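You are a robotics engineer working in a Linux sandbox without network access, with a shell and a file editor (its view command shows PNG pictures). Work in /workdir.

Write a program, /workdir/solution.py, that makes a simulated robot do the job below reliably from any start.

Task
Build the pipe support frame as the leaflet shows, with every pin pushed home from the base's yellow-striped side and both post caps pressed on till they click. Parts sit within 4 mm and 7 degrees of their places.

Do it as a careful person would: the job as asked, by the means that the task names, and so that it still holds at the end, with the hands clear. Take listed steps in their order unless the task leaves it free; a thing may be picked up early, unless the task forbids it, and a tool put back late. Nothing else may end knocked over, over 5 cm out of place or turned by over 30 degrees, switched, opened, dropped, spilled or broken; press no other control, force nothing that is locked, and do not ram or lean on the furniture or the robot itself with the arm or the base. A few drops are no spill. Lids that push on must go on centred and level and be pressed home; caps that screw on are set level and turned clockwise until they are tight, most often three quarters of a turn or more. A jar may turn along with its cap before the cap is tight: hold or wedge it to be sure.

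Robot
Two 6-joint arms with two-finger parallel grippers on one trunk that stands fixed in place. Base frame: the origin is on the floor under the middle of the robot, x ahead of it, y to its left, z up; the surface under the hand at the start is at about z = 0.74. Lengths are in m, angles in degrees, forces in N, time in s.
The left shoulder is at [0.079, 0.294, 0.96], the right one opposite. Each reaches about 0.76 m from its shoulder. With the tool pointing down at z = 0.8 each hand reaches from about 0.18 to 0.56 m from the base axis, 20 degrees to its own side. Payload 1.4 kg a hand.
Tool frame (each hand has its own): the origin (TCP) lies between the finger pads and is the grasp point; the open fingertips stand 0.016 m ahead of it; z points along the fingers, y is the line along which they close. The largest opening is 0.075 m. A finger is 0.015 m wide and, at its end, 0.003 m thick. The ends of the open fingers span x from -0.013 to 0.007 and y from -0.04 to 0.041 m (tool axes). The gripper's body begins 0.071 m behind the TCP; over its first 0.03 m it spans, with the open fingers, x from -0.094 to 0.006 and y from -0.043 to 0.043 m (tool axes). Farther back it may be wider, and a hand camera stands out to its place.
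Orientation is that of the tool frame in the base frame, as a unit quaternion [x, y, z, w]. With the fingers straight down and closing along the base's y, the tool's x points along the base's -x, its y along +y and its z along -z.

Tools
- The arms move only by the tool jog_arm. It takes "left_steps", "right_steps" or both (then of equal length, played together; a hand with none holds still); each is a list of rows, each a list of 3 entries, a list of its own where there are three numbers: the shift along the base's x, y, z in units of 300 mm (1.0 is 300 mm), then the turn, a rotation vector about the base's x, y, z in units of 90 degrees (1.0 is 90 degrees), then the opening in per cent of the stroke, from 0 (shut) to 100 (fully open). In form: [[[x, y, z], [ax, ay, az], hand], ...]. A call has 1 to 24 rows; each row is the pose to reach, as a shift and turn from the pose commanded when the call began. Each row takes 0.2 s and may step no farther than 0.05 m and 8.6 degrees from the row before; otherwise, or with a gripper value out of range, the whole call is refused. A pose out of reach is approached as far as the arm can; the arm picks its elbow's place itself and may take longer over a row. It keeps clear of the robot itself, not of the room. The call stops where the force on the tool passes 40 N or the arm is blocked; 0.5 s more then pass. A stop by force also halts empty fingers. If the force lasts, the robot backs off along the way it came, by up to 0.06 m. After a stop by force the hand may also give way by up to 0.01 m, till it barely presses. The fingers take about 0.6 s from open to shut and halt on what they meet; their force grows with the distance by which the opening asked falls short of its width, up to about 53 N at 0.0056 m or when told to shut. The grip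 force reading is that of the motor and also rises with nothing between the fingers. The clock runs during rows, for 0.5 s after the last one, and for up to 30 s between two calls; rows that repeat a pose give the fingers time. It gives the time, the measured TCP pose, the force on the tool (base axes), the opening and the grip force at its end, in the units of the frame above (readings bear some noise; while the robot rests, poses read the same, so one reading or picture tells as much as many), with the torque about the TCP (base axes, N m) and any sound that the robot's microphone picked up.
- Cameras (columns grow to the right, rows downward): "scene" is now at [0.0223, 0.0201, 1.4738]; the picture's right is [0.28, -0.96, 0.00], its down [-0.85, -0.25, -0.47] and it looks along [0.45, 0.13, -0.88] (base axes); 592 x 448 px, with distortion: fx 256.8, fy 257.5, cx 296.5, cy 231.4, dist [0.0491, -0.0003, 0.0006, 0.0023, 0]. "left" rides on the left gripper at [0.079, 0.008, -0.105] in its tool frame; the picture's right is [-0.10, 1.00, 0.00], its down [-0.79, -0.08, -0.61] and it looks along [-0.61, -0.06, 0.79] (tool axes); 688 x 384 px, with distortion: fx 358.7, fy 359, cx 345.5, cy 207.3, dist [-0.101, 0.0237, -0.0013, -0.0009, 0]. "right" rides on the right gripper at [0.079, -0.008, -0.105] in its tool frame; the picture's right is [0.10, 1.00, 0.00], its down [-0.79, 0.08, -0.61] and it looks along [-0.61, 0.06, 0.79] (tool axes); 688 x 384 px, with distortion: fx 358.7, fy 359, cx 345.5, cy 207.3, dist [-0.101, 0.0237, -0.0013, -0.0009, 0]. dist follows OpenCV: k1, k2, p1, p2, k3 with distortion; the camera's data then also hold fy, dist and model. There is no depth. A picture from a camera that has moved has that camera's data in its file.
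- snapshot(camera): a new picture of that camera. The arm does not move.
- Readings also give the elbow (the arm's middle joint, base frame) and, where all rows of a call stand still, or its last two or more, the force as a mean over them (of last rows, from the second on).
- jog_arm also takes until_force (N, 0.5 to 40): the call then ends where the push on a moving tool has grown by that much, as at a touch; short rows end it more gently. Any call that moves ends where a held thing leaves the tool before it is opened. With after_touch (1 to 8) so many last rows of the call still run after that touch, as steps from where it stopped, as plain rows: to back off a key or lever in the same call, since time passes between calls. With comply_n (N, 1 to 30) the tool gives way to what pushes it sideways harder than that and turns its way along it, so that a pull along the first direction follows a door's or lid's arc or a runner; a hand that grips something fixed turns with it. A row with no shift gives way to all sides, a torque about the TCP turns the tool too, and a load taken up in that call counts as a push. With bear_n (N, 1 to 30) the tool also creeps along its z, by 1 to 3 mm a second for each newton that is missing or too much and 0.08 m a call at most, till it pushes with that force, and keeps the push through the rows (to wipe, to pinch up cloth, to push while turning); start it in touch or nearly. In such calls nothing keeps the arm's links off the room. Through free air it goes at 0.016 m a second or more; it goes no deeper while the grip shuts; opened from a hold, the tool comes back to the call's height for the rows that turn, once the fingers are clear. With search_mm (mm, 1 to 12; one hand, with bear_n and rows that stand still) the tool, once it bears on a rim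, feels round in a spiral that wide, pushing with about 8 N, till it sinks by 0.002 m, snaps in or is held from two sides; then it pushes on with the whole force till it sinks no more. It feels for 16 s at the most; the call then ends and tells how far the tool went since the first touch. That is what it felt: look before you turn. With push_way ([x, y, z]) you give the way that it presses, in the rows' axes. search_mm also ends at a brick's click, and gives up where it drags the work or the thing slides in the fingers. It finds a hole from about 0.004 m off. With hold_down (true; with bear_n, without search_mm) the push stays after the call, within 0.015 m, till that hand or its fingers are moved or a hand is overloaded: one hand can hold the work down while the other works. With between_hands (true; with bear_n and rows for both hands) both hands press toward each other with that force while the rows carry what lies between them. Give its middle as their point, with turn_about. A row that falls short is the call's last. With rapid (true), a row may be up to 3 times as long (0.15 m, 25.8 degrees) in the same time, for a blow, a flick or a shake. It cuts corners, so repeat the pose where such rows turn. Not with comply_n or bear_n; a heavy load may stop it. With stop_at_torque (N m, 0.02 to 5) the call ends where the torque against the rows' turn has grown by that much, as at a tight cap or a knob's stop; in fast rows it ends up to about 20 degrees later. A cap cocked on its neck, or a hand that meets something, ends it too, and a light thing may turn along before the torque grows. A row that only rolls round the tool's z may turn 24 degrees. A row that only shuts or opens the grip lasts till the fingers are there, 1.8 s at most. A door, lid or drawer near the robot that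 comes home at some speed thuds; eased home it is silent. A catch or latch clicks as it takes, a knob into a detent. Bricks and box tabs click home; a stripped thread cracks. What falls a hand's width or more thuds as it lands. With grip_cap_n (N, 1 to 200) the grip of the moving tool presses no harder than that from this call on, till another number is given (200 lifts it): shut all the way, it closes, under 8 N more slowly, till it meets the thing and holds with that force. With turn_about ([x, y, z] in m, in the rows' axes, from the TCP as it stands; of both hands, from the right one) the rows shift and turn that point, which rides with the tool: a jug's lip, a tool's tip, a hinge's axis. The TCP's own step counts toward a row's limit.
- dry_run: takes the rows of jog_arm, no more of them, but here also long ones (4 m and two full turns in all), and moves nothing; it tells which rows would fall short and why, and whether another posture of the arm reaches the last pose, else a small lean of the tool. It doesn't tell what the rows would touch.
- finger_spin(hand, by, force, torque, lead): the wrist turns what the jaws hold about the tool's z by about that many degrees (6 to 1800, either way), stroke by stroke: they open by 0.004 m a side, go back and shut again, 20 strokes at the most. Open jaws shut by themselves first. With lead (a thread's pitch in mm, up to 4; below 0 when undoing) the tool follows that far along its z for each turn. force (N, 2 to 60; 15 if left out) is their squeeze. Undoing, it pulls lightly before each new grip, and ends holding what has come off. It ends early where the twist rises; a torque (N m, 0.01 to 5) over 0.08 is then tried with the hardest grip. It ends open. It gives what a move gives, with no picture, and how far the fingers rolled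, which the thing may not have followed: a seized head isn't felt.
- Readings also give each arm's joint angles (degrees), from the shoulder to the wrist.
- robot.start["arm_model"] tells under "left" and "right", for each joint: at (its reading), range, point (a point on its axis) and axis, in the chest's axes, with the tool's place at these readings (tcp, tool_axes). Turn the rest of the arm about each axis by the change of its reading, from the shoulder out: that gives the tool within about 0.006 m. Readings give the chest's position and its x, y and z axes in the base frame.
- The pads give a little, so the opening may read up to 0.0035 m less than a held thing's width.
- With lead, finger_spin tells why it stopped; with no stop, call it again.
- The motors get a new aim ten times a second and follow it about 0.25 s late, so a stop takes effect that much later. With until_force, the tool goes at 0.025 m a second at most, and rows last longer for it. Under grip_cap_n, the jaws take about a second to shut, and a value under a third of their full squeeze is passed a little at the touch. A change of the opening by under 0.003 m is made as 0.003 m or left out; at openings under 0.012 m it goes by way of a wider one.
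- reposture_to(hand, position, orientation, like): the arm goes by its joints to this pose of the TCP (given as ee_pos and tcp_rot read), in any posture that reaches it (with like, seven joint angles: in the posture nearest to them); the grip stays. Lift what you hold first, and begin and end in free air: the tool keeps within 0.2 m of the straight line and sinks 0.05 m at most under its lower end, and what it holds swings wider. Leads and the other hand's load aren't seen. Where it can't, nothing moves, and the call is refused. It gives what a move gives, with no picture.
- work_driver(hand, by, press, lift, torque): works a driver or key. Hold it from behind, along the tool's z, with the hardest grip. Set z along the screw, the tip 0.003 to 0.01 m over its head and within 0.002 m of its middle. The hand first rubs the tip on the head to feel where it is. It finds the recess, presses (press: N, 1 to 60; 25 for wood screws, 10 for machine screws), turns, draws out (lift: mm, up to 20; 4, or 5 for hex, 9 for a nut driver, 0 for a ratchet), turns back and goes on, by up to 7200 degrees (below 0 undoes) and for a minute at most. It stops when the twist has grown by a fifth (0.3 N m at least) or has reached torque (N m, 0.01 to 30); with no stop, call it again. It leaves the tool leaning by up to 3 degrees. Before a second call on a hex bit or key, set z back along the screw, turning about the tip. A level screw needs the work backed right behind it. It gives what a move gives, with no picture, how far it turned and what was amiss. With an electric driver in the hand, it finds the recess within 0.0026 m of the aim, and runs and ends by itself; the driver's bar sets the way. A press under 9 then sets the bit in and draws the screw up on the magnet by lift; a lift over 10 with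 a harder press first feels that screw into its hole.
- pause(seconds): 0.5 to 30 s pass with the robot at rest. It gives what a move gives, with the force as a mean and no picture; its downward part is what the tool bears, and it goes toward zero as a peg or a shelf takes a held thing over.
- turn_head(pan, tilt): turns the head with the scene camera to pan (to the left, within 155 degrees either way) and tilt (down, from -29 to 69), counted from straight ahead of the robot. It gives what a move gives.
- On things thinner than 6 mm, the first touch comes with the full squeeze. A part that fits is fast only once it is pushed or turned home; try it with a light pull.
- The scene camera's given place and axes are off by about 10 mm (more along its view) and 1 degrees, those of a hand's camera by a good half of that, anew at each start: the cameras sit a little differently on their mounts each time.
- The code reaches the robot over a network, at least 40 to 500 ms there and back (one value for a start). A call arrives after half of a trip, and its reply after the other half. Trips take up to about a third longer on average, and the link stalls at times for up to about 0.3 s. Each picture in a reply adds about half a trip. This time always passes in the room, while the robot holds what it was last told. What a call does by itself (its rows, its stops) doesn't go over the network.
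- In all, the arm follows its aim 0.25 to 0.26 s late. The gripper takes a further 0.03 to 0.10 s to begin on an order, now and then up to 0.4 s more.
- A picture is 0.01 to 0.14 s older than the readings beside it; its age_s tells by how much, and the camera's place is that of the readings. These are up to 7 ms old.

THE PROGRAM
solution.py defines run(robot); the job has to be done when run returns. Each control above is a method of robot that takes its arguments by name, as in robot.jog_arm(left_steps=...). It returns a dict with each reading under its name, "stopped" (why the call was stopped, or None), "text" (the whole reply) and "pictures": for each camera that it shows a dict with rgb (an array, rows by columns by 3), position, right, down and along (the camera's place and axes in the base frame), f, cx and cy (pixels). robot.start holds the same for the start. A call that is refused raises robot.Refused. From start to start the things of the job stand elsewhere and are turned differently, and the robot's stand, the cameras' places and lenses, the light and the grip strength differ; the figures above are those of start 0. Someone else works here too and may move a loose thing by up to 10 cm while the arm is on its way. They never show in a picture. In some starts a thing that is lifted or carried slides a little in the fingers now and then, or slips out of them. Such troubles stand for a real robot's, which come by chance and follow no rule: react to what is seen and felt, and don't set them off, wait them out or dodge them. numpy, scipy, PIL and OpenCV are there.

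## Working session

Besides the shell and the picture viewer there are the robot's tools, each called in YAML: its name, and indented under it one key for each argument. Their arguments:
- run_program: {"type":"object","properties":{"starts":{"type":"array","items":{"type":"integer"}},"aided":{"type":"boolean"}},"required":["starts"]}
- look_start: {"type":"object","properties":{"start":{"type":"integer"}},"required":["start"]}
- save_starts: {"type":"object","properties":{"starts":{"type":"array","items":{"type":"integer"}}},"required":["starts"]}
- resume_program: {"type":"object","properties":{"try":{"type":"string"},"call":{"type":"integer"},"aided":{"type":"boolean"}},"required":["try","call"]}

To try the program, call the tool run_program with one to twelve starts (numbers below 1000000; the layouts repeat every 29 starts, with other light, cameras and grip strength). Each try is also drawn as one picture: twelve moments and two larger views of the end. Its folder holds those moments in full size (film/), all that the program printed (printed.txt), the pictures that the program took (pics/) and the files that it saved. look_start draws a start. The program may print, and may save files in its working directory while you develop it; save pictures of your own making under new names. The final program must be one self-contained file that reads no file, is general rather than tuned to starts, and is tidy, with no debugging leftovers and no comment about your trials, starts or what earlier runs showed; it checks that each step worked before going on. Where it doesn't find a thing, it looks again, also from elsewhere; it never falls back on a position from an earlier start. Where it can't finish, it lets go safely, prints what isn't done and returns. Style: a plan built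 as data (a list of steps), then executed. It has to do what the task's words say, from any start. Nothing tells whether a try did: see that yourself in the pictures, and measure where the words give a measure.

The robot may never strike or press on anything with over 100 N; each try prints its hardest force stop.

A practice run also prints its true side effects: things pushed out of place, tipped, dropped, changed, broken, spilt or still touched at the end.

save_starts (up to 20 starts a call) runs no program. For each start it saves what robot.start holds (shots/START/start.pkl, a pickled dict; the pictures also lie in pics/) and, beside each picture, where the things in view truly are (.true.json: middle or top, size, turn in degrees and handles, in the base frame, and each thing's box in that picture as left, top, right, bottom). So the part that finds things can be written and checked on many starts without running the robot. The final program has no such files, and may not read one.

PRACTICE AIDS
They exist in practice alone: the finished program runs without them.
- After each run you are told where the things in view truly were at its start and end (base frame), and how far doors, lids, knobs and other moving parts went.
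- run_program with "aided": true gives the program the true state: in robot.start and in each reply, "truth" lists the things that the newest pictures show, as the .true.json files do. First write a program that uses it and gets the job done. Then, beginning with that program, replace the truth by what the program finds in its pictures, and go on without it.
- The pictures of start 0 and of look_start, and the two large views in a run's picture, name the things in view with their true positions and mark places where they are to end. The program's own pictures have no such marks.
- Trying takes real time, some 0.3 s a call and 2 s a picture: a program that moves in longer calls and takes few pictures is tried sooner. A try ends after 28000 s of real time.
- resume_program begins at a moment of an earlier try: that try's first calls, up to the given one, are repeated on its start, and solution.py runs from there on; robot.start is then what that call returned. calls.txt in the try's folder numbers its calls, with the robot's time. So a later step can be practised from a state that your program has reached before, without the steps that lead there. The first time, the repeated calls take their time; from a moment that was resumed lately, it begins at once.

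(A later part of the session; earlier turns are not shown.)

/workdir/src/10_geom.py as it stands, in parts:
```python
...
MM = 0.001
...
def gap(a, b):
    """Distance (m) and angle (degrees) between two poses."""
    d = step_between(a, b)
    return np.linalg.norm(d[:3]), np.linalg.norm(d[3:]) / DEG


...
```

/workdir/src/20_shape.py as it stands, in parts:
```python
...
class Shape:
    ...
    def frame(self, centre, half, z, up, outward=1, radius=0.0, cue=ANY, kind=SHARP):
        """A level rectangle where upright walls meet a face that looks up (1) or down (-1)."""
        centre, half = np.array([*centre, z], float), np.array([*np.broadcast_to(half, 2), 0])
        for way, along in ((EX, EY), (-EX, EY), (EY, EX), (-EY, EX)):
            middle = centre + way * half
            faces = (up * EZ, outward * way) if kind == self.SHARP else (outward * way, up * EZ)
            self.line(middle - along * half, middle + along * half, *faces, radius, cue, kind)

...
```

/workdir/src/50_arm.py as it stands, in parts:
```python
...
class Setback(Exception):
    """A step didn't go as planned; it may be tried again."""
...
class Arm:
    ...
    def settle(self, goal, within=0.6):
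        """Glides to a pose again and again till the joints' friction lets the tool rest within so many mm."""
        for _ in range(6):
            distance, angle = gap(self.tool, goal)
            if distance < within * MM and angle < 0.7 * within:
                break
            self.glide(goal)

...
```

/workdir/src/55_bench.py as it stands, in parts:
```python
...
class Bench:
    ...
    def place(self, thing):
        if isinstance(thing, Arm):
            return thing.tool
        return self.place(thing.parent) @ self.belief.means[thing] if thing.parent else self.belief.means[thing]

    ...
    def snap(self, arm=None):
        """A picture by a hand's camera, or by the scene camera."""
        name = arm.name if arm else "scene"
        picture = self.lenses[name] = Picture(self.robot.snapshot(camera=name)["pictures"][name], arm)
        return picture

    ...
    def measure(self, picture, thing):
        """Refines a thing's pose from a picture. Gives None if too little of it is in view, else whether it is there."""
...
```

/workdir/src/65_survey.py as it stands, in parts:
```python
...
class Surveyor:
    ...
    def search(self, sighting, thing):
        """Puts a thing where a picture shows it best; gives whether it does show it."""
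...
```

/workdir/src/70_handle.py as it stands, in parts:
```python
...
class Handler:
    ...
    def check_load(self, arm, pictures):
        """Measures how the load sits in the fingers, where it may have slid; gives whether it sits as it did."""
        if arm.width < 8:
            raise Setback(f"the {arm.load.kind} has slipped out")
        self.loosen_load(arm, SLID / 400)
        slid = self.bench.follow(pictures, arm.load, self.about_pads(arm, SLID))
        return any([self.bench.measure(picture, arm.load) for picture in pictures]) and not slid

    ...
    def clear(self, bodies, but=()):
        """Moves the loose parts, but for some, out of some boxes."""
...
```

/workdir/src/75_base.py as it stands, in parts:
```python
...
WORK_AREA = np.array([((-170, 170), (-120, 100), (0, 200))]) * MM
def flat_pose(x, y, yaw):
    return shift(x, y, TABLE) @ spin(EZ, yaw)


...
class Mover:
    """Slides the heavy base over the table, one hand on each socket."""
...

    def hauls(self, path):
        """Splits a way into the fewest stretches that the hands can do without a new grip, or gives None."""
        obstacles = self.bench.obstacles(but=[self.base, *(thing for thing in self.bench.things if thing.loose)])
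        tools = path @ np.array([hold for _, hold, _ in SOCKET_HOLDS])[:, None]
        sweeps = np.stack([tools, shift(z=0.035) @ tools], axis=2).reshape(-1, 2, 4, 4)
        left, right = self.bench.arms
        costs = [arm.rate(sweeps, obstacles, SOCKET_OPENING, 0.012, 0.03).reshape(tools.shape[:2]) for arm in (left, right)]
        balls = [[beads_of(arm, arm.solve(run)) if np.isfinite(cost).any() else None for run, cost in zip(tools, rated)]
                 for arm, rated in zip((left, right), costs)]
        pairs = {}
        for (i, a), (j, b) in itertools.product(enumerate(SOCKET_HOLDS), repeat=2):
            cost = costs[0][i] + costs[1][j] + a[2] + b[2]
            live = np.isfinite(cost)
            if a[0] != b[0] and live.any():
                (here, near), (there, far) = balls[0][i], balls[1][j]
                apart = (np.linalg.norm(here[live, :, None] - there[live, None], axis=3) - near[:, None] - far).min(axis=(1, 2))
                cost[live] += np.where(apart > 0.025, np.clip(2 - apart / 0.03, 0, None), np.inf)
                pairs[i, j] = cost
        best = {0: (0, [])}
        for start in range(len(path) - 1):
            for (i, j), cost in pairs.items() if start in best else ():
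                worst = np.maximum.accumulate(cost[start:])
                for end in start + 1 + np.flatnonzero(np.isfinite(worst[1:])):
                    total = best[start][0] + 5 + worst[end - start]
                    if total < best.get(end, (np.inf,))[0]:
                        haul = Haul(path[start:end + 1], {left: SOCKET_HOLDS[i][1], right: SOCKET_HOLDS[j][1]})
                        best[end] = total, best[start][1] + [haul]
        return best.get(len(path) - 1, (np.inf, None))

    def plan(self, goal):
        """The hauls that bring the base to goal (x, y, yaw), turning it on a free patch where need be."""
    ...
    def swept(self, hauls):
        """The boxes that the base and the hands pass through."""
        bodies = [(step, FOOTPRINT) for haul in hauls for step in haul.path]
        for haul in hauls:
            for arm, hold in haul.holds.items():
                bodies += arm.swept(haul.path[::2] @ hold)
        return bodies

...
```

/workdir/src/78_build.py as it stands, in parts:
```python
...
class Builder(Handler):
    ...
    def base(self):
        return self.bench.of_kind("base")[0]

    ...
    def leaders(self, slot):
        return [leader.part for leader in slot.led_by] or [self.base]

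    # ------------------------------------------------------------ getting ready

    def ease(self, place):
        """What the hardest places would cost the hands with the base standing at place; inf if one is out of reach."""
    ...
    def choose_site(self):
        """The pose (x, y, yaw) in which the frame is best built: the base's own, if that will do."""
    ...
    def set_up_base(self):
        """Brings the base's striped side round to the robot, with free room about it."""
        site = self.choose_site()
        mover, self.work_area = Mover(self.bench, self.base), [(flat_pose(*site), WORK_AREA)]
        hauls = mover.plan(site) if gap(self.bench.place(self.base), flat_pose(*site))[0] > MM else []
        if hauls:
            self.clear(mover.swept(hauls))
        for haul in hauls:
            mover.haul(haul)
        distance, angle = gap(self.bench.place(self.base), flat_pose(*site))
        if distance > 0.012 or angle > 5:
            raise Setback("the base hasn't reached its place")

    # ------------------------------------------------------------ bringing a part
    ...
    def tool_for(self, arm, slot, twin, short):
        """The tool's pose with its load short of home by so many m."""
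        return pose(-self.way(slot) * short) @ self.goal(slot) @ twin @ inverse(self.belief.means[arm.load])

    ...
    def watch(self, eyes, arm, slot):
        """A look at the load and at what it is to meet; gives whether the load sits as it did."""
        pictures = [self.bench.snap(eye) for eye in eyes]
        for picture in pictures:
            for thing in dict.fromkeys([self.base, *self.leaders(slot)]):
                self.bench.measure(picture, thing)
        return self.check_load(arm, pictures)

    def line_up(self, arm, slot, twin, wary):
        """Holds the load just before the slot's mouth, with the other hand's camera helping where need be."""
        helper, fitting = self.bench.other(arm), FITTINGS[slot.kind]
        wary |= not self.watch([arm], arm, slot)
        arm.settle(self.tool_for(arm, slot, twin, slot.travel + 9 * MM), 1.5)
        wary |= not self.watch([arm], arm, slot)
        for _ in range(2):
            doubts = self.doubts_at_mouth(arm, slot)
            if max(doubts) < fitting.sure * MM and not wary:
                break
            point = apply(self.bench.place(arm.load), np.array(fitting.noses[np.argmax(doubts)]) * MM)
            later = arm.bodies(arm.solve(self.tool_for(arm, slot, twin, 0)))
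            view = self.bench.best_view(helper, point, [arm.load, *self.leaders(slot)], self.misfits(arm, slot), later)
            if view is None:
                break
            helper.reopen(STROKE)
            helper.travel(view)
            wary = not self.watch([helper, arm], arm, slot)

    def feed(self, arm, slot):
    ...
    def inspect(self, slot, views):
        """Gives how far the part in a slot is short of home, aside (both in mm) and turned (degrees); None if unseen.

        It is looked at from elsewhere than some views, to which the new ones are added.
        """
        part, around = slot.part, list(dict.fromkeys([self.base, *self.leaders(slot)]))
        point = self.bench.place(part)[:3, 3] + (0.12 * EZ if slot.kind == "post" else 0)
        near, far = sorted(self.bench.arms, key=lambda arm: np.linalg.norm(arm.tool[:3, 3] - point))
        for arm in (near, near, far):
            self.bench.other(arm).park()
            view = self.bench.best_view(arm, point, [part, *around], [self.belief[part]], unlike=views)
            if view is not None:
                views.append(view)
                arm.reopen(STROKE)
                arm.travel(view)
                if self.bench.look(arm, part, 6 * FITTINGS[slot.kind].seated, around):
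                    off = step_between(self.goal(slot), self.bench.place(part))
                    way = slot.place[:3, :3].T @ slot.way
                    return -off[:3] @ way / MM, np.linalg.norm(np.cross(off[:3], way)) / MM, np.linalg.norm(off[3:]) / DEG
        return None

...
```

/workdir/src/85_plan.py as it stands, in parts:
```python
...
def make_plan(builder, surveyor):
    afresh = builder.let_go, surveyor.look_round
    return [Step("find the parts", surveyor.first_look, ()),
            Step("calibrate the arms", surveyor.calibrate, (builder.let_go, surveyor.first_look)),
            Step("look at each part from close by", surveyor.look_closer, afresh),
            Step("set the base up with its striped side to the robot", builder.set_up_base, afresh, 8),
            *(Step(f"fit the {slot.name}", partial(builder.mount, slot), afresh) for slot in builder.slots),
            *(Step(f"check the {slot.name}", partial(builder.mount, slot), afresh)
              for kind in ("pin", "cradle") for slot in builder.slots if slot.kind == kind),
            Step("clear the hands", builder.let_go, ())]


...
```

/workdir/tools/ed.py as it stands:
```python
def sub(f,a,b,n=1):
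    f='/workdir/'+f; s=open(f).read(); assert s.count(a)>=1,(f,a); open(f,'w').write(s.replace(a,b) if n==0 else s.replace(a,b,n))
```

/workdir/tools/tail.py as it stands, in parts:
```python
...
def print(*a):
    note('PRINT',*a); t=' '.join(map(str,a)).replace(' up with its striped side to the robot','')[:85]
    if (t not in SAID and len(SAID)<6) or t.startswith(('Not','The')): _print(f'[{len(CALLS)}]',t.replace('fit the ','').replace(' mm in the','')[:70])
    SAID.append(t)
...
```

```bash
cd /workdir && grep -H "PRINT" runs/0{18,19,20,22,23,24,29,30}_*/notes.txt | grep -v "is built\|Not done" | sed 's/runs\///; s/\/notes.txt//; s/PRINT //; s/; the commanded.*//' | cut -c1-150 | awk '{k=$0; sub(/\[[0-9]+\]/,"",k); if(!(k in s)){s[k]=1; print}}' | tail -70; grep -H "MOVED" runs/0{22,23,24,29,30}_*/notes.txt | sed 's/runs\///; s/\/notes.txt//' | cut -c1-110
```

```text
018_start101:[490] fit the lower crossbar: stopped in row 6 (right hand): the held thing left the tool
018_start116:[12] calibrate the arms: the left hand's camera doesn't find the base
018_start123:[128] set the base up with its striped side to the robot: the left hand can't reach
018_start123:[440] fit the lower crossbar: a bar isn't where it was
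018_start123:[448] fit the lower crossbar: the right hand stops short
018_start131:[644] fit the pin at 135 mm in the right post: no pin can be taken
019_start117:[64] look at each part from close by: row 1 steps farther than a row can; nothing moved
019_start119:[483] fit the lower crossbar: the right hand has no room
019_start120:[501] fit the lower crossbar: a bar isn't where it was
019_start145:[449] fit the lower crossbar: the left hand has no room
020_start150:[24] calibrate the arms: the left hand stops short
020_start150:[148] set the base up with its striped side to the robot: the base isn't where it was
020_start174:[456] fit the lower crossbar: something keeps the fingers off a bar
020_start174:[830] fit the upper crossbar: no bar can be taken
020_start177:[587] fit the lower crossbar: something keeps the fingers off a bar
020_start177:[998] fit the cradle on the upper crossbar: no cradle is to be seen
020_start189:[390] fit the pin at 30 mm in the right post: the left hand stops short
022_start203:[770] fit the cap on the left post: a cap isn't where it was
022_start218:[101] fit the left post: the right hand can't reach
022_start228:[845] fit the cap on the left post: a cap has moved
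023_start215:[541] fit the lower crossbar: a bar isn't where it was
023_start215:[626] fit the cradle on the lower crossbar: the right hand stops short
023_start219:[151] set the base up with its striped side to the robot: stopped in row 3 (left hand): the force on the tool passed its limit at 40 N (t
023_start220:[511] fit the cradle on the lower crossbar: the cradle isn't between the fingers
023_start221:[754] fit the cradle on the upper crossbar: the cradle sits badly in the fingers
023_start222:[821] fit the cradle on the upper crossbar: a cradle isn't where it was
023_start222:[977] fit the cap on the left post: the cap on the left post isn't to be seen
023_start222:[985] fit the cap on the left post: the cap on the left post sits askew
023_start222:[991] fit the cap on the left post: a cap isn't where it was
023_start222:[1482] fit the cap on the left post: the cap doesn't go in
023_start222:[1485] fit the cap on the left post: the right hand stops short
023_start223:[732] fit the upper crossbar: a bar isn't where it was
024_start251:[6] find the parts: a rack isn't to be seen
024_start253:[248] fit the pin at 30 mm in the right post: no finger reaches the pin at 30 mm in the right post
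024_start254:[677] fit the upper crossbar: a bar has moved
024_start255:[525] fit the lower crossbar: the bar sits badly in the fingers
024_start256:[524] fit the lower crossbar: the right hand stops short
024_start256:[808] fit the upper crossbar: stopped in row 5 (left hand): the held thing left the tool
024_start258:[37] calibrate the arms: the right hand stops short
024_start258:[39] calibrate the arms: row 1 steps farther than a row can; nothing moved
024_start258:[551] fit the cradle on the lower crossbar: the cradle sits badly in the fingers
024_start258:[604] fit the cradle on the lower crossbar: a cradle isn't where it was
024_start258:[606] fit the cradle on the lower crossbar: stopped in row 6 (right hand): the force on the tool passed its limit at 40 N (the readings a
024_start258:[608] fit the cradle on the lower crossbar: stopped in row 4 (right hand): the force on the tool passed its limit at 40 N (the readings a
024_start258:[610] clear the hands: stopped in row 2 (right hand): the force on the tool passed its limit at 40 N (the readings are from after the sto
024_start259:[512] fit the cradle on the lower crossbar: the cradle sits badly in the fingers
029_start1044:[222] fit the right post: stopped in row 4 (left hand): the held thing left the tool
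029_start1044:[952] fit the cradle on the lower crossbar: the cradle sits badly in the fingers
029_start287:[525] fit the cradle on the lower crossbar: the right hand stops short
029_start287:[918] check the cradle on the lower crossbar: the cradle on the lower crossbar sits askew
029_start287:[970] check the cradle on the lower crossbar: no cradle is to be seen
029_start287:[1012] check the cradle on the lower crossbar: the right hand stops short
030_start1053:[265] fit the pin at 30 mm in the left post: the pin sits badly in the fingers
030_start1053:[819] fit the upper crossbar: stopped in row 6 (right hand): the held thing left the tool
022_start206:[286]   MOVED pin [ 3.   0.1 -0.3 -0.  -4.4  0.4]
022_start206:[465]   MOVED pin [ 3.  -0.1 -1.8  0.1 -2.7 -0.6]
022_start208:[748]   MOVED pin [ 1.1  0.4 -4.9  0.2  1.7 -0.4]
022_start208:[994]   MOVED pin [-0.1 -0.5 -0.3 -0.   5.7  3.5]
022_start228:[845]   MOVED cap [ 17.6 -57.4   0.   -0.   -0.   -0.1]
022_start231:[328]   MOVED pin [ 0.1 -0.2  0.1 -0.2 10.3  0.7]
022_start231:[338]   MOVED pin [ 0.8 -0.6  5.6 -0.2 -6.9 -0.9]
022_start231:[799]   MOVED pin [ 2.4 -0.1 -0.8 -0.  -3.   0. ]
023_start215:[757]   MOVED pin [-1.   0.1  5.   0.   0.5  0. ]
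023_start216:[579]   MOVED pin [-2.8 -0.7  2.2 -0.  -1.2 -1.1]
023_start219:[526]   MOVED pin [-0.3  1.4  1.1  0.1 -1.7  2. ]
023_start220:[241]   MOVED pin [-0.7 -0.2  5.8 -0.1  0.7  0.3]
023_start220:[575]   MOVED pin [ 2.5 -0.  -1.2 -0.1 -2.7  0.3]
023_start221:[268]   MOVED pin [-0.8 -1.1  0.8 -0.2 -0.1 -0.9]
023_start222:[344]   MOVED pin [ 2.1  0.2 -2.1 -0.   0.8  0.4]
023_start222:[985]   MOVED cap [ -2.  -10.6  12.4  18.3  -4.3  -4.6]
024_start254:[677]   MOVED bar [-55.  -12.8   2.4   0.1   0.1  -1. ]
024_start255:[267]   MOVED pin [ 2.  -0.2 -0.4 -0.1 -3.1 -0.2]
024_start255:[969]   MOVED cap [ 1.   0.1 -0.9  0.3  2.8  2.1]
024_start255:[1042]   MOVED cap [ -3.7  -0.  -12.9  -0.4   5.4   1. ]
024_start256:[383]   MOVED pin [ 2.1 -0.3 -0.3 -0.  -3.  -0.4]
024_start256:[558]   MOVED bar [-1.  -0.2 -7.1 -0.9  2.6  0.4]
024_start256:[736]   MOVED pin [ 2.2  0.4  0.   0.1 -3.6  0.3]
024_start256:[833]   MOVED bar [ 4.7 -0.9 -6.4 -0.  -5.2  0.8]
029_start1005:[161]   MOVED post [ -3.8  -0.5 -13.2  -0.2  -1.   -0. ]
029_start1044:[569]   MOVED pin [-2.3 -0.2  3.  -0.  -2.1 -0.2]
029_start1044:[590]   MOVED pin [ 5.7 -0.6 -3.2 -0.1 -2.3 -1.2]
029_start1044:[774]   MOVED pin [ 2.2  0.8  1.  -0.1 -4.5  1.6]
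029_start1044:[778]   MOVED pin [ 0.4 -1.  -1.   0.1  0.7 -1.8]
029_start280:[559]   MOVED pin [-3.7 -0.8  2.9 -0.1 -1.7 -1.2]
029_start287:[918]   MOVED cradle [  0.3   2.9   4.6   1.4 -12.7   5.8]
030_start1052:[346]   MOVED pin [ 2.8 -0.3 -0.4 -0.2 -4.4  0.2]
030_start1052:[793]   MOVED cradle [ 0.3 -0.1 -5.6 -0.2 -4.  -0. ]
030_start1053:[265]   MOVED pin [-2.4 -0.   2.8  0.1 -3.3 -0.3]
030_start1053:[387]   MOVED pin [-0.2  0.7  1.5  0.1 -2.1  0.7]
030_start1053:[443]   MOVED pin [ 3.2  0.1 -1.1 -0.1 -3.8  0.4]
030_start1053:[621]   MOVED pin [-0.6  0.5  2.6  0.1 -3.   0.8]
030_start1053:[705]   MOVED pin [ 3.7  0.3 -2.7  0.  -1.8  0.2]
```

```bash
cd /workdir && tools/py - <<'EOF'
import glob,re,collections,numpy as np
tot=bad=0
for f in sorted(glob.glob('runs/0[23][02349]_*/notes.txt')):
    P=collections.defaultdict(list)
    for l in open(f):
        m=re.search(r'fit (\d+) (\w+) (\w+) (held)? n(\d+) sup ([\d.]+) sur ([\d.]+)',l)
        if m: P[int(m[1])].append((m[3],bool(m[4]),int(m[5]),float(m[6]),float(m[7])))
    for n,v in P.items():
        o=[x for x in v if not x[1]]
        if any(x[1] for x in v) and o:
            tot+=1
            if not any(x[3]>=.5 and x[4]<=30 for x in o): bad+=1; print(f[5:18],n,o)
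print(tot,bad)
EOF
```

```text
020_start177/ 472 [('base', False, 362, 0.77, 30.3), ('post', False, 36, 0.36, 4.5)]
022_start228/ 762 [('post', False, 18, 0.38, 19.3)]
022_start231/ 335 [('base', False, 50, 0.47, 3.0)]
023_start219/ 410 [('base', False, 341, 0.74, 34.1)]
023_start222/ 1084 [('post', False, 71, 0.43, 12.2)]
023_start222/ 1087 [('post', False, 71, 0.42, 12.0)]
023_start222/ 1090 [('post', False, 71, 0.41, 11.7)]
023_start222/ 1106 [('post', False, 81, 0.27, 8.7)]
023_start222/ 1113 [('post', False, 82, 0.24, 6.6)]
023_start222/ 1116 [('post', False, 83, 0.22, 2.9)]
023_start222/ 1119 [('post', False, 83, 0.23, 2.0)]
023_start222/ 1135 [('post', False, 76, 0.24, 1.3)]
023_start222/ 1142 [('post', False, 76, 0.24, 2.8)]
023_start222/ 1145 [('post', False, 74, 0.23, 5.8)]
023_start222/ 1148 [('post', False, 71, 0.26, 11.6)]
023_start222/ 1164 [('post', False, 73, 0.27, 12.1)]
023_start222/ 1171 [('post', False, 73, 0.26, 1.8)]
023_start222/ 1174 [('post', False, 78, 0.3, 3.4)]
023_start222/ 1177 [('post', False, 76, 0.28, 3.0)]
023_start222/ 1193 [('post', False, 76, 0.32, 4.6)]
023_start222/ 1200 [('post', False, 73, 0.33, 4.7)]
023_start222/ 1203 [('post', False, 74, 0.31, 8.2)]
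023_start222/ 1206 [('post', False, 74, 0.3, 0.6)]
023_start222/ 1222 [('post', False, 72, 0.3, 10.0)]
023_start222/ 1229 [('post', False, 74, 0.28, 8.4)]
023_start222/ 1232 [('post', False, 77, 0.29, 8.7)]
023_start222/ 1235 [('post', False, 79, 0.29, 1.6)]
023_start222/ 1251 [('post', False, 77, 0.24, 1.5)]
023_start222/ 1258 [('post', False, 76, 0.27, 5.4)]
023_start222/ 1261 [('post', False, 76, 0.27, 5.3)]
023_start222/ 1264 [('post', False, 76, 0.27, 6.6)]
023_start222/ 1280 [('post', False, 75, 0.26, 4.6)]
023_start222/ 1287 [('post', False, 75, 0.25, 3.9)]
023_start222/ 1290 [('post', False, 76, 0.21, 4.6)]
023_start222/ 1293 [('post', False, 74, 0.25, 9.1)]
023_start222/ 1309 [('post', False, 75, 0.26, 8.0)]
023_start222/ 1316 [('post', False, 73, 0.26, 12.1)]
023_start222/ 1319 [('post', False, 75, 0.24, 11.6)]
023_start222/ 1322 [('post', False, 74, 0.24, 16.0)]
023_start222/ 1338 [('post', False, 73, 0.26, 21.5)]
023_start222/ 1345 [('post', False, 73, 0.27, 9.7)]
023_start222/ 1348 [('post', False, 76, 0.27, 7.6)]
023_start222/ 1351 [('post', False, 76, 0.24, 6.4)]
023_start222/ 1367 [('post', False, 75, 0.26, 3.8)]
023_start222/ 1374 [('post', False, 76, 0.24, 4.4)]
023_start222/ 1377 [('post', False, 76, 0.25, 4.9)]
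023_start222/ 1380 [('post', False, 76, 0.24, 6.3)]
023_start222/ 1396 [('post', False, 73, 0.25, 19.8)]
023_start222/ 1403 [('post', False, 79, 0.23, 5.2)]
023_start222/ 1406 [('post', False, 73, 0.26, 16.5)]
023_start222/ 1409 [('post', False, 75, 0.27, 11.2)]
023_start222/ 1425 [('post', False, 73, 0.29, 13.3)]
023_start222/ 1432 [('post', False, 73, 0.29, 12.0)]
023_start222/ 1435 [('post', False, 75, 0.28, 6.3)]
023_start222/ 1438 [('post', False, 76, 0.29, 3.4)]
023_start222/ 1454 [('post', False, 74, 0.29, 8.9)]
023_start222/ 1461 [('post', False, 74, 0.26, 6.3)]
023_start222/ 1464 [('post', False, 74, 0.26, 12.0)]
023_start222/ 1467 [('post', False, 73, 0.26, 17.2)]
029_start280/ 333 [('base', False, 278, 0.79, 31.8)]
029_start287/ 506 [('base', False, 47, 0.17, 6.6), ('bar', False, 293, 0.11, 5.6)]
030_start316/ 161 [('base', False, 47, 0.09, 0.2)]
1437 62
```

```bash
cd /workdir && cat > /tmp/e6.py <<'EOF'
import sys; sys.path.insert(0,'tools')
from ed import sub
D='src/78_build.py'
sub(D,'''        return [leader.part for leader in slot.led_by] or [self.base]
''','''        return [leader.part for leader in slot.led_by] or [self.base]

    def around(self, slot):
        return [self.base, *(leader.part for leader in slot.led_by)]
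''')
sub(D,'''        site = self.choose_site()
        mover, self.work_area = Mover(self.bench, self.base), [(flat_pose(*site), WORK_AREA)]
        hauls = mover.plan(site) if gap(self.bench.place(self.base), flat_pose(*site))[0] > MM else []
        if hauls:
            self.clear(mover.swept(hauls))
        for haul in hauls:
            mover.haul(haul)
        distance, angle = gap(self.bench.place(self.base), flat_pose(*site))
        if distance > 0.012 or angle > 5:
            raise Setback("the base hasn't reached its place")
''','''        if any(slot.part for slot in self.slots):
            return
        site = self.choose_site()
        mover, self.work_area = Mover(self.bench, self.base), [(flat_pose(*site), WORK_AREA)]
        if not mover.stands_at(site):
            hauls = mover.plan(site)
            self.clear(mover.swept(hauls))
            for haul in hauls:
                mover.haul(haul)
        if not mover.stands_at(site):
            raise Setback("the base hasn't reached its place")
''')
sub('src/75_base.py','''    def hauls(self, path):
''','''    def stands_at(self, site):
        distance, angle = gap(self.bench.place(self.base), flat_pose(*site))
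        return distance < 0.012 and angle < 4

    def hauls(self, path):
''')
sub(D,'''        """A look at the load and at what it is to meet; gives whether the load sits as it did."""
        pictures = [self.bench.snap(eye) for eye in eyes]
        for picture in pictures:
            for thing in dict.fromkeys([self.base, *self.leaders(slot)]):
                self.bench.measure(picture, thing)
        return self.check_load(arm, pictures)
''','''        """A look at the load and at the frame; gives whether the load sits as it did, and what was seen of the frame."""
        pictures = [self.bench.snap(eye) for eye in eyes]
        seen = {self.bench.measure(picture, thing) for picture in pictures for thing in self.around(slot)}
        return self.check_load(arm, pictures), seen
''')
sub(D,'''        wary |= not self.watch([arm], arm, slot)
        arm.settle(self.tool_for(arm, slot, twin, slot.travel + 9 * MM), 1.5)
        wary |= not self.watch([arm], arm, slot)
        for _ in range(2):
''','''        steady_before, seen_before = self.watch([arm], arm, slot)
        arm.settle(self.tool_for(arm, slot, twin, slot.travel + 9 * MM), 1.5)
        steady, seen = self.watch([arm], arm, slot)
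        steady, seen = steady and steady_before and not wary, seen | seen_before
        for _ in range(2):
''')
sub(D,'if max(doubts) < fitting.sure * MM and not wary:','if max(doubts) < fitting.sure * MM and steady and True in seen:')
sub(D,'''            wary = not self.watch([helper, arm], arm, slot)
''','''            steady, more = self.watch([helper, arm], arm, slot)
            seen |= more
        if False in seen and True not in seen:
            self.base.credit = 0
            raise Setback("the frame isn't where it was")
''')
sub(D,'part, around = slot.part, list(dict.fromkeys([self.base, *self.leaders(slot)]))','part, around = slot.part, self.around(slot)')
P='src/85_plan.py'
sub(P,'''partial(builder.mount, slot), afresh) for slot in builder.slots),''','''partial(builder.mount, slot), (*afresh, builder.set_up_base))
              for slot in builder.slots),''')
EOF
tools/py /tmp/e6.py; tools/dv; cat src/10_geom.py src/20_shape.py src/25_parts.py
```

```text
import itertools
from collections import Counter
from dataclasses import dataclass, field, replace
from functools import lru_cache, partial

import cv2
import numpy as np
from scipy.linalg import block_diag
from scipy.sparse.csgraph import dijkstra
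from scipy.spatial import ConvexHull
from scipy.spatial.transform import Rotation

MM = 0.001
DEG = np.pi / 180
EX, EY, EZ = np.eye(3)


# ---------------------------------------------------------------- rigid motions

def pose(at=(0, 0, 0), turn=(0, 0, 0)):
    """4x4 pose from a position and a rotation vector (radians) or rotation matrix."""
    out = np.eye(4)
    turn = np.asarray(turn, float)
    out[:3, :3] = turn if turn.ndim == 2 else cv2.Rodrigues(turn)[0]
    out[:3, 3] = at
    return out


def shift(x=0.0, y=0.0, z=0.0):
    return pose((x, y, z))


def spin(axis, degrees):
    return pose(turn=axis * degrees * DEG)


def shifts(vectors):
    """One pose for each of the vectors."""
    out = np.tile(np.eye(4), (*np.shape(vectors)[:-1], 1, 1))
    out[..., :3, 3] = vectors
    return out


def inverse(p):
    out = p.copy()
    out[..., :3, :3] = np.swapaxes(p[..., :3, :3], -1, -2)
    out[..., :3, 3:] = -out[..., :3, :3] @ p[..., :3, 3:]
    return out


def apply(p, points):
    return np.asarray(points, float) @ p[:3, :3].T + p[:3, 3]


def rotvec(matrix):
    return Rotation.from_matrix(matrix[:3, :3]).as_rotvec()


def nudge(p, step):
    """Pose p moved by a small step (shift, rotation vector) in its own axes."""
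    return p @ pose(step[:3], step[3:])


def step_between(a, b):
    """The step for which nudge(a, step) is b."""
    d = inverse(a) @ b
    return np.r_[d[:3, 3], rotvec(d)]


def gap(a, b):
    """Distance (m) and angle (degrees) between two poses."""
    d = step_between(a, b)
    return np.linalg.norm(d[:3]), np.linalg.norm(d[3:]) / DEG


def line_between(a, b, mm, degrees):
    """Poses from a (left out) straight to b, no farther apart than mm and degrees."""
    distance, angle = gap(a, b)
    count = int(max(1, np.ceil(distance / MM / mm), np.ceil(angle / degrees)))
    step = step_between(a, b)
    return np.array([nudge(a, step * (i + 1) / count) for i in range(count)])


def adjoint(p):
    """Turns a small step in p's own axes into the same step in its parent's axes."""
    out = np.zeros((6, 6))
    out[:3, :3] = out[3:, 3:] = p[:3, :3]
    out[:3, 3:] = np.cross(p[:3, 3], p[:3, :3].T).T
    return out


def spread(mm, degrees):
    """Covariance of a pose from its standard deviations along and about its axes."""
    return np.diag(np.r_[np.broadcast_to(mm, 3) * MM, np.broadcast_to(degrees, 3) * DEG] ** 2)


def in_axes(place, cov):
    """A covariance given in the axes of a pose's parent, at the pose's origin, turned into its own axes."""
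    turn = adjoint(inverse(pose(turn=place[:3, :3])))
    return turn @ cov @ turn.T


def unit(v):
    v = np.asarray(v, float)
    return v / np.maximum(np.linalg.norm(v, axis=-1, keepdims=True), 1e-12)


def heading(p):
    """Direction of a pose's x axis about the vertical, in degrees."""
    return np.arctan2(p[1, 0], p[0, 0]) / DEG


def wrap(degrees, period=360.0):
    return (degrees + period / 2) % period - period / 2


# ---------------------------------------------------------------- shapes

ANY, DARKER, REDDER, BLUER, YELLOWER = range(5)
CUES = np.array([[0, 0, 0], [-.58, -.58, -.58], [1.2, -1.2, 0], [-1.0, 0, 1.0], [.6, .6, -1.2]])


class Solid:
    """A convex body that hides what lies behind it."""

    def __init__(self, corners):
        self.corners = np.asarray(corners, float)
        self.planes = np.unique(ConvexHull(self.corners).equations.round(7), axis=0)

    def entry(self, eye, points, margin):
        """The share of their way at which sight lines from eye to the points enter the body grown by margin, or inf."""
        normals, offsets = self.planes[:, :3], self.planes[:, 3] - margin
        start = normals @ eye + offsets
        slope = (points - eye) @ normals.T
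        slope[np.abs(slope) < 1e-12] = 1e-12
        t = -start / slope
        enter = np.where(slope < 0, t, 0).max(axis=1)
        leave = np.where(slope > 0, t, 1).min(axis=1)
        return np.where(enter < np.minimum(leave, 1), enter, np.inf)

    def hides(self, eye, points, margin):
        return np.isfinite(self.entry(eye, points, margin))


def box(x, y, z):
    """Solid between the given pairs of limits, in mm."""
    return Solid(np.array(list(itertools.product(x, y, z))) * MM)


def beads(a, b, pitch):
    """Points from a to b, both included, no farther apart than pitch."""
    return np.linspace(a, b, 1 + int(np.ceil(np.linalg.norm(np.subtract(b, a)) / pitch)))


def box_edges(limits, pitch):
    corners = np.array(list(itertools.product(*limits)), float)
    pairs = [(a, b) for a, b in itertools.combinations(corners, 2) if np.count_nonzero(a - b) == 1]
    return np.unique(np.vstack([beads(a, b, pitch) for a, b in pairs]), axis=0)


class Shape:
    """A thing's bulk (boxes to keep clear of), its solids, and points along its edges. The builders take mm.

    Every edge point has a tangent, the normals of the two faces that meet there, a rounding
    radius, a colour cue that holds towards the inside, and a name for the edge it lies on.
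    """

    SHARP, DECAL, BARREL = range(3)

    def __init__(self, pitch, *bulk):
        self.pitch = pitch
        self.bulk = np.array(bulk, float).reshape(-1, 3, 2) * MM
        self.skin = np.vstack([np.zeros((0, 3))] + [box_edges(limits, 14 * MM) for limits in self.bulk])
        self.solids = []
        self.rows = np.zeros((0, 16))
        self.edge_count = 0

    def _add(self, points, tangents, first, second, radius, cue, kind):
        n = len(points)
        columns = [np.asarray(points) * MM] + [np.broadcast_to(v, (n, 3)) for v in (tangents, first, second)]
        extra = np.broadcast_to([radius * MM, cue, kind, self.edge_count], (n, 4))
        self.rows = np.vstack([self.rows, np.hstack(columns + [extra])])
        self.edge_count += 1

    def line(self, a, b, first, second, radius=0.0, cue=ANY, kind=SHARP):
        a, b = np.array(a, float), np.array(b, float)
        n = max(2, int(round(np.linalg.norm(b - a) / self.pitch)))
        t = (np.arange(n) + 1.0) / (n + 1)
        self._add(a + t[:, None] * (b - a), unit(b - a), unit(first), unit(second), radius, cue, kind)

    def circle(self, centre, axis, radius, cue=ANY, kind=DECAL, slopes=(0, 90)):
        """A painted circle or a hole's rim (DECAL), or the edge between two cones (SHARP) of these slopes."""
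        u = unit(np.cross(axis, EZ if abs(axis[2]) < 0.9 else EX))
        n = max(12, int(2 * np.pi * radius / self.pitch * 1.5))
        angles = (np.arange(n)[:, None] + 0.5) * 2 * np.pi / n
        out = np.cos(angles) * u + np.sin(angles) * np.cross(axis, u)
        faces = [np.cos(slope * DEG) * axis + np.sin(slope * DEG) * out for slope in slopes]
        self._add(np.array(centre) + radius * out, np.cross(axis, out), *faces, 0, cue, kind)

    def barrel(self, a, b, radius, cue=ANY):
        """Both outlines of a cylinder."""
        for side in (-1, 1):
            self.line(a, b, side * EX, side * EX, radius, cue, self.BARREL)

    def frame(self, centre, half, z, up, outward=1, radius=0.0, cue=ANY, kind=SHARP):
        """A level rectangle where upright walls meet a face that looks up (1) or down (-1)."""
        centre, half = np.array([*centre, z], float), np.array([*np.broadcast_to(half, 2), 0])
        for way, along in ((EX, EY), (-EX, EY), (EY, EX), (-EY, EX)):
            middle = centre + way * half
            faces = (up * EZ, outward * way) if kind == self.SHARP else (outward * way, up * EZ)
            self.line(middle - along * half, middle + along * half, *faces, radius, cue, kind)

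    def uprights(self, centre, half, low, high, radius=0.0, cue=ANY):
        for sx, sy in itertools.product((-1, 1), repeat=2):
            x, y = np.array(centre) + np.array([sx, sy]) * half
            self.line((x, y, low), (x, y, high), sx * EX, sy * EY, radius, cue)

    def tube(self, centre, outer, inner, low, high):
        x, y = centre
        for s in (-1, 1):
            self.solids += [box((x + s * inner, x + s * outer), (y - outer, y + outer), (low, high)),
                            box((x - outer, x + outer), (y + s * inner, y + s * outer), (low, high))]

    def include(self, other, offset):
        self.solids += [Solid(solid.corners + offset) for solid in other.solids]
        self.rows = np.vstack([self.rows, other.rows + np.r_[offset, np.zeros(12), self.edge_count]])
        self.edge_count += other.edge_count

    def seen_from(self, eye):
        """The edge points that show from eye: places, tangents, outward ways, cues, trusts, edge names."""
        at, tangent, first, second = (self.rows[:, i:i + 3].copy() for i in (0, 3, 6, 9))
        radius, cue, kind, edge = self.rows[:, 12:].T
        sight = unit(eye - at)
        facing_first, facing_second = (sight * first).sum(1), (sight * second).sum(1)
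        sharp, decal, barrel = (kind == k for k in (self.SHARP, self.DECAL, self.BARREL))
        outline = sharp & (facing_first * facing_second < 0)
        crease = sharp & (np.minimum(facing_first, facing_second) > 0.12)
        across = unit(np.cross(tangent, sight))
        side = np.where(barrel, first[:, 0], (across * np.where(decal[:, None], second, first + second)).sum(1))
        out = across * np.sign(side)[:, None]
        axis = at - np.where(sharp, radius, 0)[:, None] * (first + second)
        at = axis + radius[:, None] * np.where(crease[:, None], unit(first + second), out)
        keep = (outline | crease | barrel | (decal & (facing_first > 0.3))) & (np.abs((tangent * sight).sum(1)) < 0.985)
        for solid in self.solids:
            keep[keep] = ~solid.hides(eye, at[keep], -0.35 * MM - 0.3 * radius[keep].max(initial=0) * ~barrel.any())
        trust = np.where(crease, np.where(radius > 0, 0.25, 0.7), 1.0)
        cue = np.where(crease, ANY, cue).astype(int)
        return at[keep], tangent[keep], out[keep], cue[keep], trust[keep], edge[keep].astype(int)


# ---------------------------------------------------------------- the parts (mm)

POST_X = 100
PLATE = 12
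SOCKET_HALF, SOCKET_TOP = 19.5, 57
POST_HALF, POST_LENGTH = 15, 190
POST_HOLES = (30, 65, 100, 135, 170)
RINGED_HOLES = (65, 135)
HOLE = 4.5
PIN_HEAD, PIN_SHOULDER, PIN_TIP = -18, -8, 42
BAR_HEIGHT = 30
CRADLE_LEGS = 12
CAP_PLUG, CAP_HEIGHT = 9, 23
RACK_SEATS = [shift(0, y * MM, 0.023) for y in (-52, 0, 52)]
LEAFLET_LENGTH, LEAFLET_LEAN = 297, 20


def square(x, half, low, high):
    return (x - half, x + half), (-half, half), (low, high)


def base_shape():
    """Origin under the plate's middle, x along it, the striped side towards -y."""
    s = Shape(4, ((-140, 140), (-55, 55), (0, PLATE)),
              *[square(x, SOCKET_HALF, PLATE, SOCKET_TOP) for x in (-POST_X, POST_X)])
    s.solids.append(box((-140, 140), (-55, 55), (2, PLATE)))
    s.frame((0, 0), (140, 55), PLATE, 1, radius=0.5)
    s.line((-140, 55, 2), (140, 55, 2), -EZ, EY, 0.5, BLUER)
    for way in (-1, 1):
        s.line((-131, -55.5, 7 + 3.5 * way), (131, -55.5, 7 + 3.5 * way), -EY, way * EZ, 0, YELLOWER, s.DECAL)
        s.line((131 * way, -55.5, 3.5), (131 * way, -55.5, 10.5), -EY, way * EX, 0, YELLOWER, s.DECAL)
    for x in (-POST_X, POST_X):
        s.line((1.4 * x, -55, 2), (1.4 * x, 55, 2), -EZ, np.sign(x) * EX, 0.5, BLUER)
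        s.tube((x, 0), SOCKET_HALF, 16, PLATE, 54)
        s.tube((x, 0), SOCKET_HALF, SOCKET_HALF - 1, 54, SOCKET_TOP)
        s.frame((x, 0), SOCKET_HALF, SOCKET_TOP, 1)
        s.frame((x, 0), SOCKET_HALF, PLATE, 1)
        s.frame((x, 0), 16, 54.3, 1, -1)
        s.uprights((x, 0), SOCKET_HALF, PLATE, SOCKET_TOP)
        for side in (-1, 1):
            s.circle((x, side * SOCKET_HALF, PLATE + POST_HOLES[0]), side * EY, HOLE)
    return s


def drilled(s):
    """Gives a shape the holes and rings of a post."""
    for way, z in itertools.product((EX, -EX, EY, -EY), POST_HOLES):
        s.circle(way * POST_HALF + z * EZ, way, HOLE)
        if z in RINGED_HOLES:
            s.circle(way * POST_HALF + z * EZ, way, 8.35, REDDER)
    return s


def post_shape():
    """Origin under the foot."""
    s = Shape(3.5, square(0, POST_HALF, 0, POST_LENGTH))
    s.tube((0, 0), POST_HALF, 12.5, 3, POST_LENGTH)
    s.uprights((0, 0), POST_HALF, 6, POST_LENGTH, radius=1.5)
    s.frame((0, 0), POST_HALF, POST_LENGTH, 1)
    s.frame((0, 0), 12.5, POST_LENGTH, 1, -1)
    s.frame((0, 0), POST_HALF, 6, 1, cue=DARKER, kind=s.DECAL)
    return drilled(s)


def bar_shape():
    """Origin under the middle, x along the bar."""
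    s = Shape(3.5, ((-80, 80), (-15, 15), (0, BAR_HEIGHT)), *[square(x, 20, 0, BAR_HEIGHT) for x in (-POST_X, POST_X)])
    s.solids.append(box((-80, 80), (-15, 15), (0, BAR_HEIGHT)))
    for x in (-POST_X, POST_X):
        s.tube((x, 0), 20, 16.2, 0, BAR_HEIGHT)
        s.frame((x, 0), 20, BAR_HEIGHT, 1)
        s.frame((x, 0), 16.2, BAR_HEIGHT, 1, -1)
        s.frame((x, 0), 20, 0, -1)
        s.uprights((x, 0), 20, 0, BAR_HEIGHT)
    for side in (-1, 1):
        s.line((-80, side * 15, BAR_HEIGHT), (80, side * 15, BAR_HEIGHT), EZ, side * EY, 3)
        s.line((-80, side * 15, 0), (80, side * 15, 0), -EZ, side * EY, 3)
    for x in (-50, 0, 50):
        s.circle((x, 0, BAR_HEIGHT), EZ, HOLE, DARKER)
        for side in (-1, 1):
            s.circle((x, side * 15, BAR_HEIGHT / 2), side * EY, HOLE)
    return s


def pin_shape():
    """Origin in the middle of its length, x towards the tip."""
    s = Shape(1.5, ((-PIN_TIP, PIN_HEAD), (-8, 8), (-8, 8)), ((PIN_HEAD, PIN_TIP), (-4, 4), (-4, 4)))
    turns = np.arange(12) * np.pi / 6
    for low, high, r in ((-40, -20, 8.8), (-20, PIN_SHOULDER, 4.8), (PIN_SHOULDER, 36, 3.3)):
        s.solids.append(Solid([np.array([x, r * np.cos(t), r * np.sin(t)]) * MM for x in (low, high) for t in turns]))
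    s.barrel((-40, 0, 0), (-20, 0, 0), 9, REDDER)
    s.barrel((PIN_HEAD, 0, 0), (PIN_SHOULDER, 0, 0), 4.8)
    s.barrel((PIN_SHOULDER, 0, 0), (36, 0, 0), 3.5)
    s.barrel((38, 0, 0), (40, 0, 0), 2.7)
    s.circle((-PIN_TIP, 0, 0), -EX, 7.4, REDDER, s.SHARP, (0, 50))
    s.circle((-40, 0, 0), -EX, 9, REDDER, s.SHARP, (50, 90))
    s.circle((-20, 0, 0), EX, 9, ANY, s.SHARP, (50, 90))
    s.circle((PIN_HEAD, 0, 0), EX, 7.4, REDDER, s.SHARP, (0, 50))
    s.circle((PIN_TIP, 0, 0), EX, 1.8, ANY, s.SHARP, (0, 74))
    return s


def cradle_shape():
    """Origin under the middle, x along the bar that it straddles."""
    s = Shape(2, ((-22, 22), (-19.5, 19.5), (0, 30)))
    for a in (-1, 1):
        profile = ((0, CRADLE_LEGS), (22, CRADLE_LEGS), (22, 30), (16, 30), (0, 18.5))
        s.solids += [Solid([np.array([a * x, y, z]) * MM for y in (-19.5, 19.5) for x, z in profile]),
                     box((-22, 22), (a * 16.4, a * 19.5), (0, CRADLE_LEGS))]
        slope = unit([-a * 11.5, 0, 16])
        s.line((a * 22, -19.5, 30), (a * 22, 19.5, 30), EZ, a * EX, 0, BLUER)
        s.line((a * 16, -19.5, 30), (a * 16, 19.5, 30), EZ, slope, 0, BLUER)
        s.line((a * 22, -16, CRADLE_LEGS), (a * 22, 16, CRADLE_LEGS), -EZ, a * EX, 0, BLUER)
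        s.line((-22, a * 19.5, 0), (22, a * 19.5, 0), -EZ, a * EY, 0, BLUER)
        for b in (-1, 1):
            s.line((0, b * 19.5, 18.5), (a * 16, b * 19.5, 30), slope, b * EY, 0, BLUER)
            s.line((a * 16, b * 19.5, 30), (a * 22, b * 19.5, 30), EZ, b * EY, 0, BLUER)
    s.uprights((0, 0), np.array([22, 19.5]), 0, 30, 0, BLUER)
    return s


def cap_shape():
    """Origin under the plug."""
    s = Shape(2, square(0, 18, CAP_PLUG, CAP_HEIGHT), square(0, 12.5, 0, CAP_PLUG))
    s.solids += [box(*square(0, 17.6, CAP_PLUG + 0.4, CAP_HEIGHT - 0.4)), box(*square(0, 12, 0.5, CAP_PLUG))]
    s.frame((0, 0), 18, CAP_HEIGHT, 1, radius=1.5)
    s.frame((0, 0), 18, CAP_PLUG, -1, radius=1.5, cue=DARKER)
    s.uprights((0, 0), 18, CAP_PLUG, CAP_HEIGHT, 1.5, DARKER)
    s.frame((0, 0), 12.5, 0, -1, radius=2, cue=DARKER)
    s.uprights((0, 0), 12.5, 1, CAP_PLUG, 0, DARKER)
    return s


def rack_shape(seats=()):
    """Origin on the table under the middle pin, x towards the pins' tips."""
    blocks = ((-47.5, 47.5), (-83, 83), (0, 5)), ((-36, -22), (-70, 70), (5, 14)), ((10, 22), (-70, 70), (5, 24))
    s = Shape(4, *blocks)
    s.solids += [box(*limits) for limits in blocks[:2]]
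    s.frame((0, 0), (47.5, 83), 5, 1)
    for x, y in itertools.product((-41.5, 41.5), (-76, 76)):
        s.circle((x, y, 5.5), EZ, 4, BLUER)
    for seat in seats:
        s.include(pin_shape(), seat[:3, 3])
    return s


def holder_shape():
    """Origin under the middle."""
    s = Shape(3, square(0, 34, 0, 5), square(0, 21, 5, 36))
    s.solids.append(box(*square(0, 34, 0, 5)))
    s.tube((0, 0), 21, 18, 5, 36)
    s.frame((0, 0), 34, 5, 1)
    s.frame((0, 0), 21, 36, 1)
    s.frame((0, 0), 18, 36, 1, -1)
    for x, y in itertools.product((-28, 28), repeat=2):
        s.circle((x, y, 5.5), EZ, 4, BLUER)
    return s


def leaflet_shape():
    """Origin in the middle of the sheet's lower edge, z up the sheet, its back towards x."""
    sheet = (0, 4), (-210, 210), (0, LEAFLET_LENGTH)
    s = Shape(6, sheet, ((4, 120), (-200, 200), (40, 200)))
    s.solids.append(box(*sheet))
    corners = [(0, -210, 0), (0, -210, LEAFLET_LENGTH), (0, 210, LEAFLET_LENGTH), (0, 210, 0)]
    for a, b, out in zip(corners, corners[1:] + corners[:1], (-EY, EZ, EY, -EZ)):
        s.line(a, b, -EX, out, kind=s.DECAL)
    return s


SHAPES = {"base": base_shape(), "post": post_shape(), "bar": bar_shape(), "pin": pin_shape(),
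          "cradle": cradle_shape(), "cap": cap_shape(), "rack": rack_shape(), "holder": holder_shape(),
          "leaflet": leaflet_shape()}
FULL_RACK = rack_shape(RACK_SEATS)
DRILLING = drilled(Shape(3.5))
```

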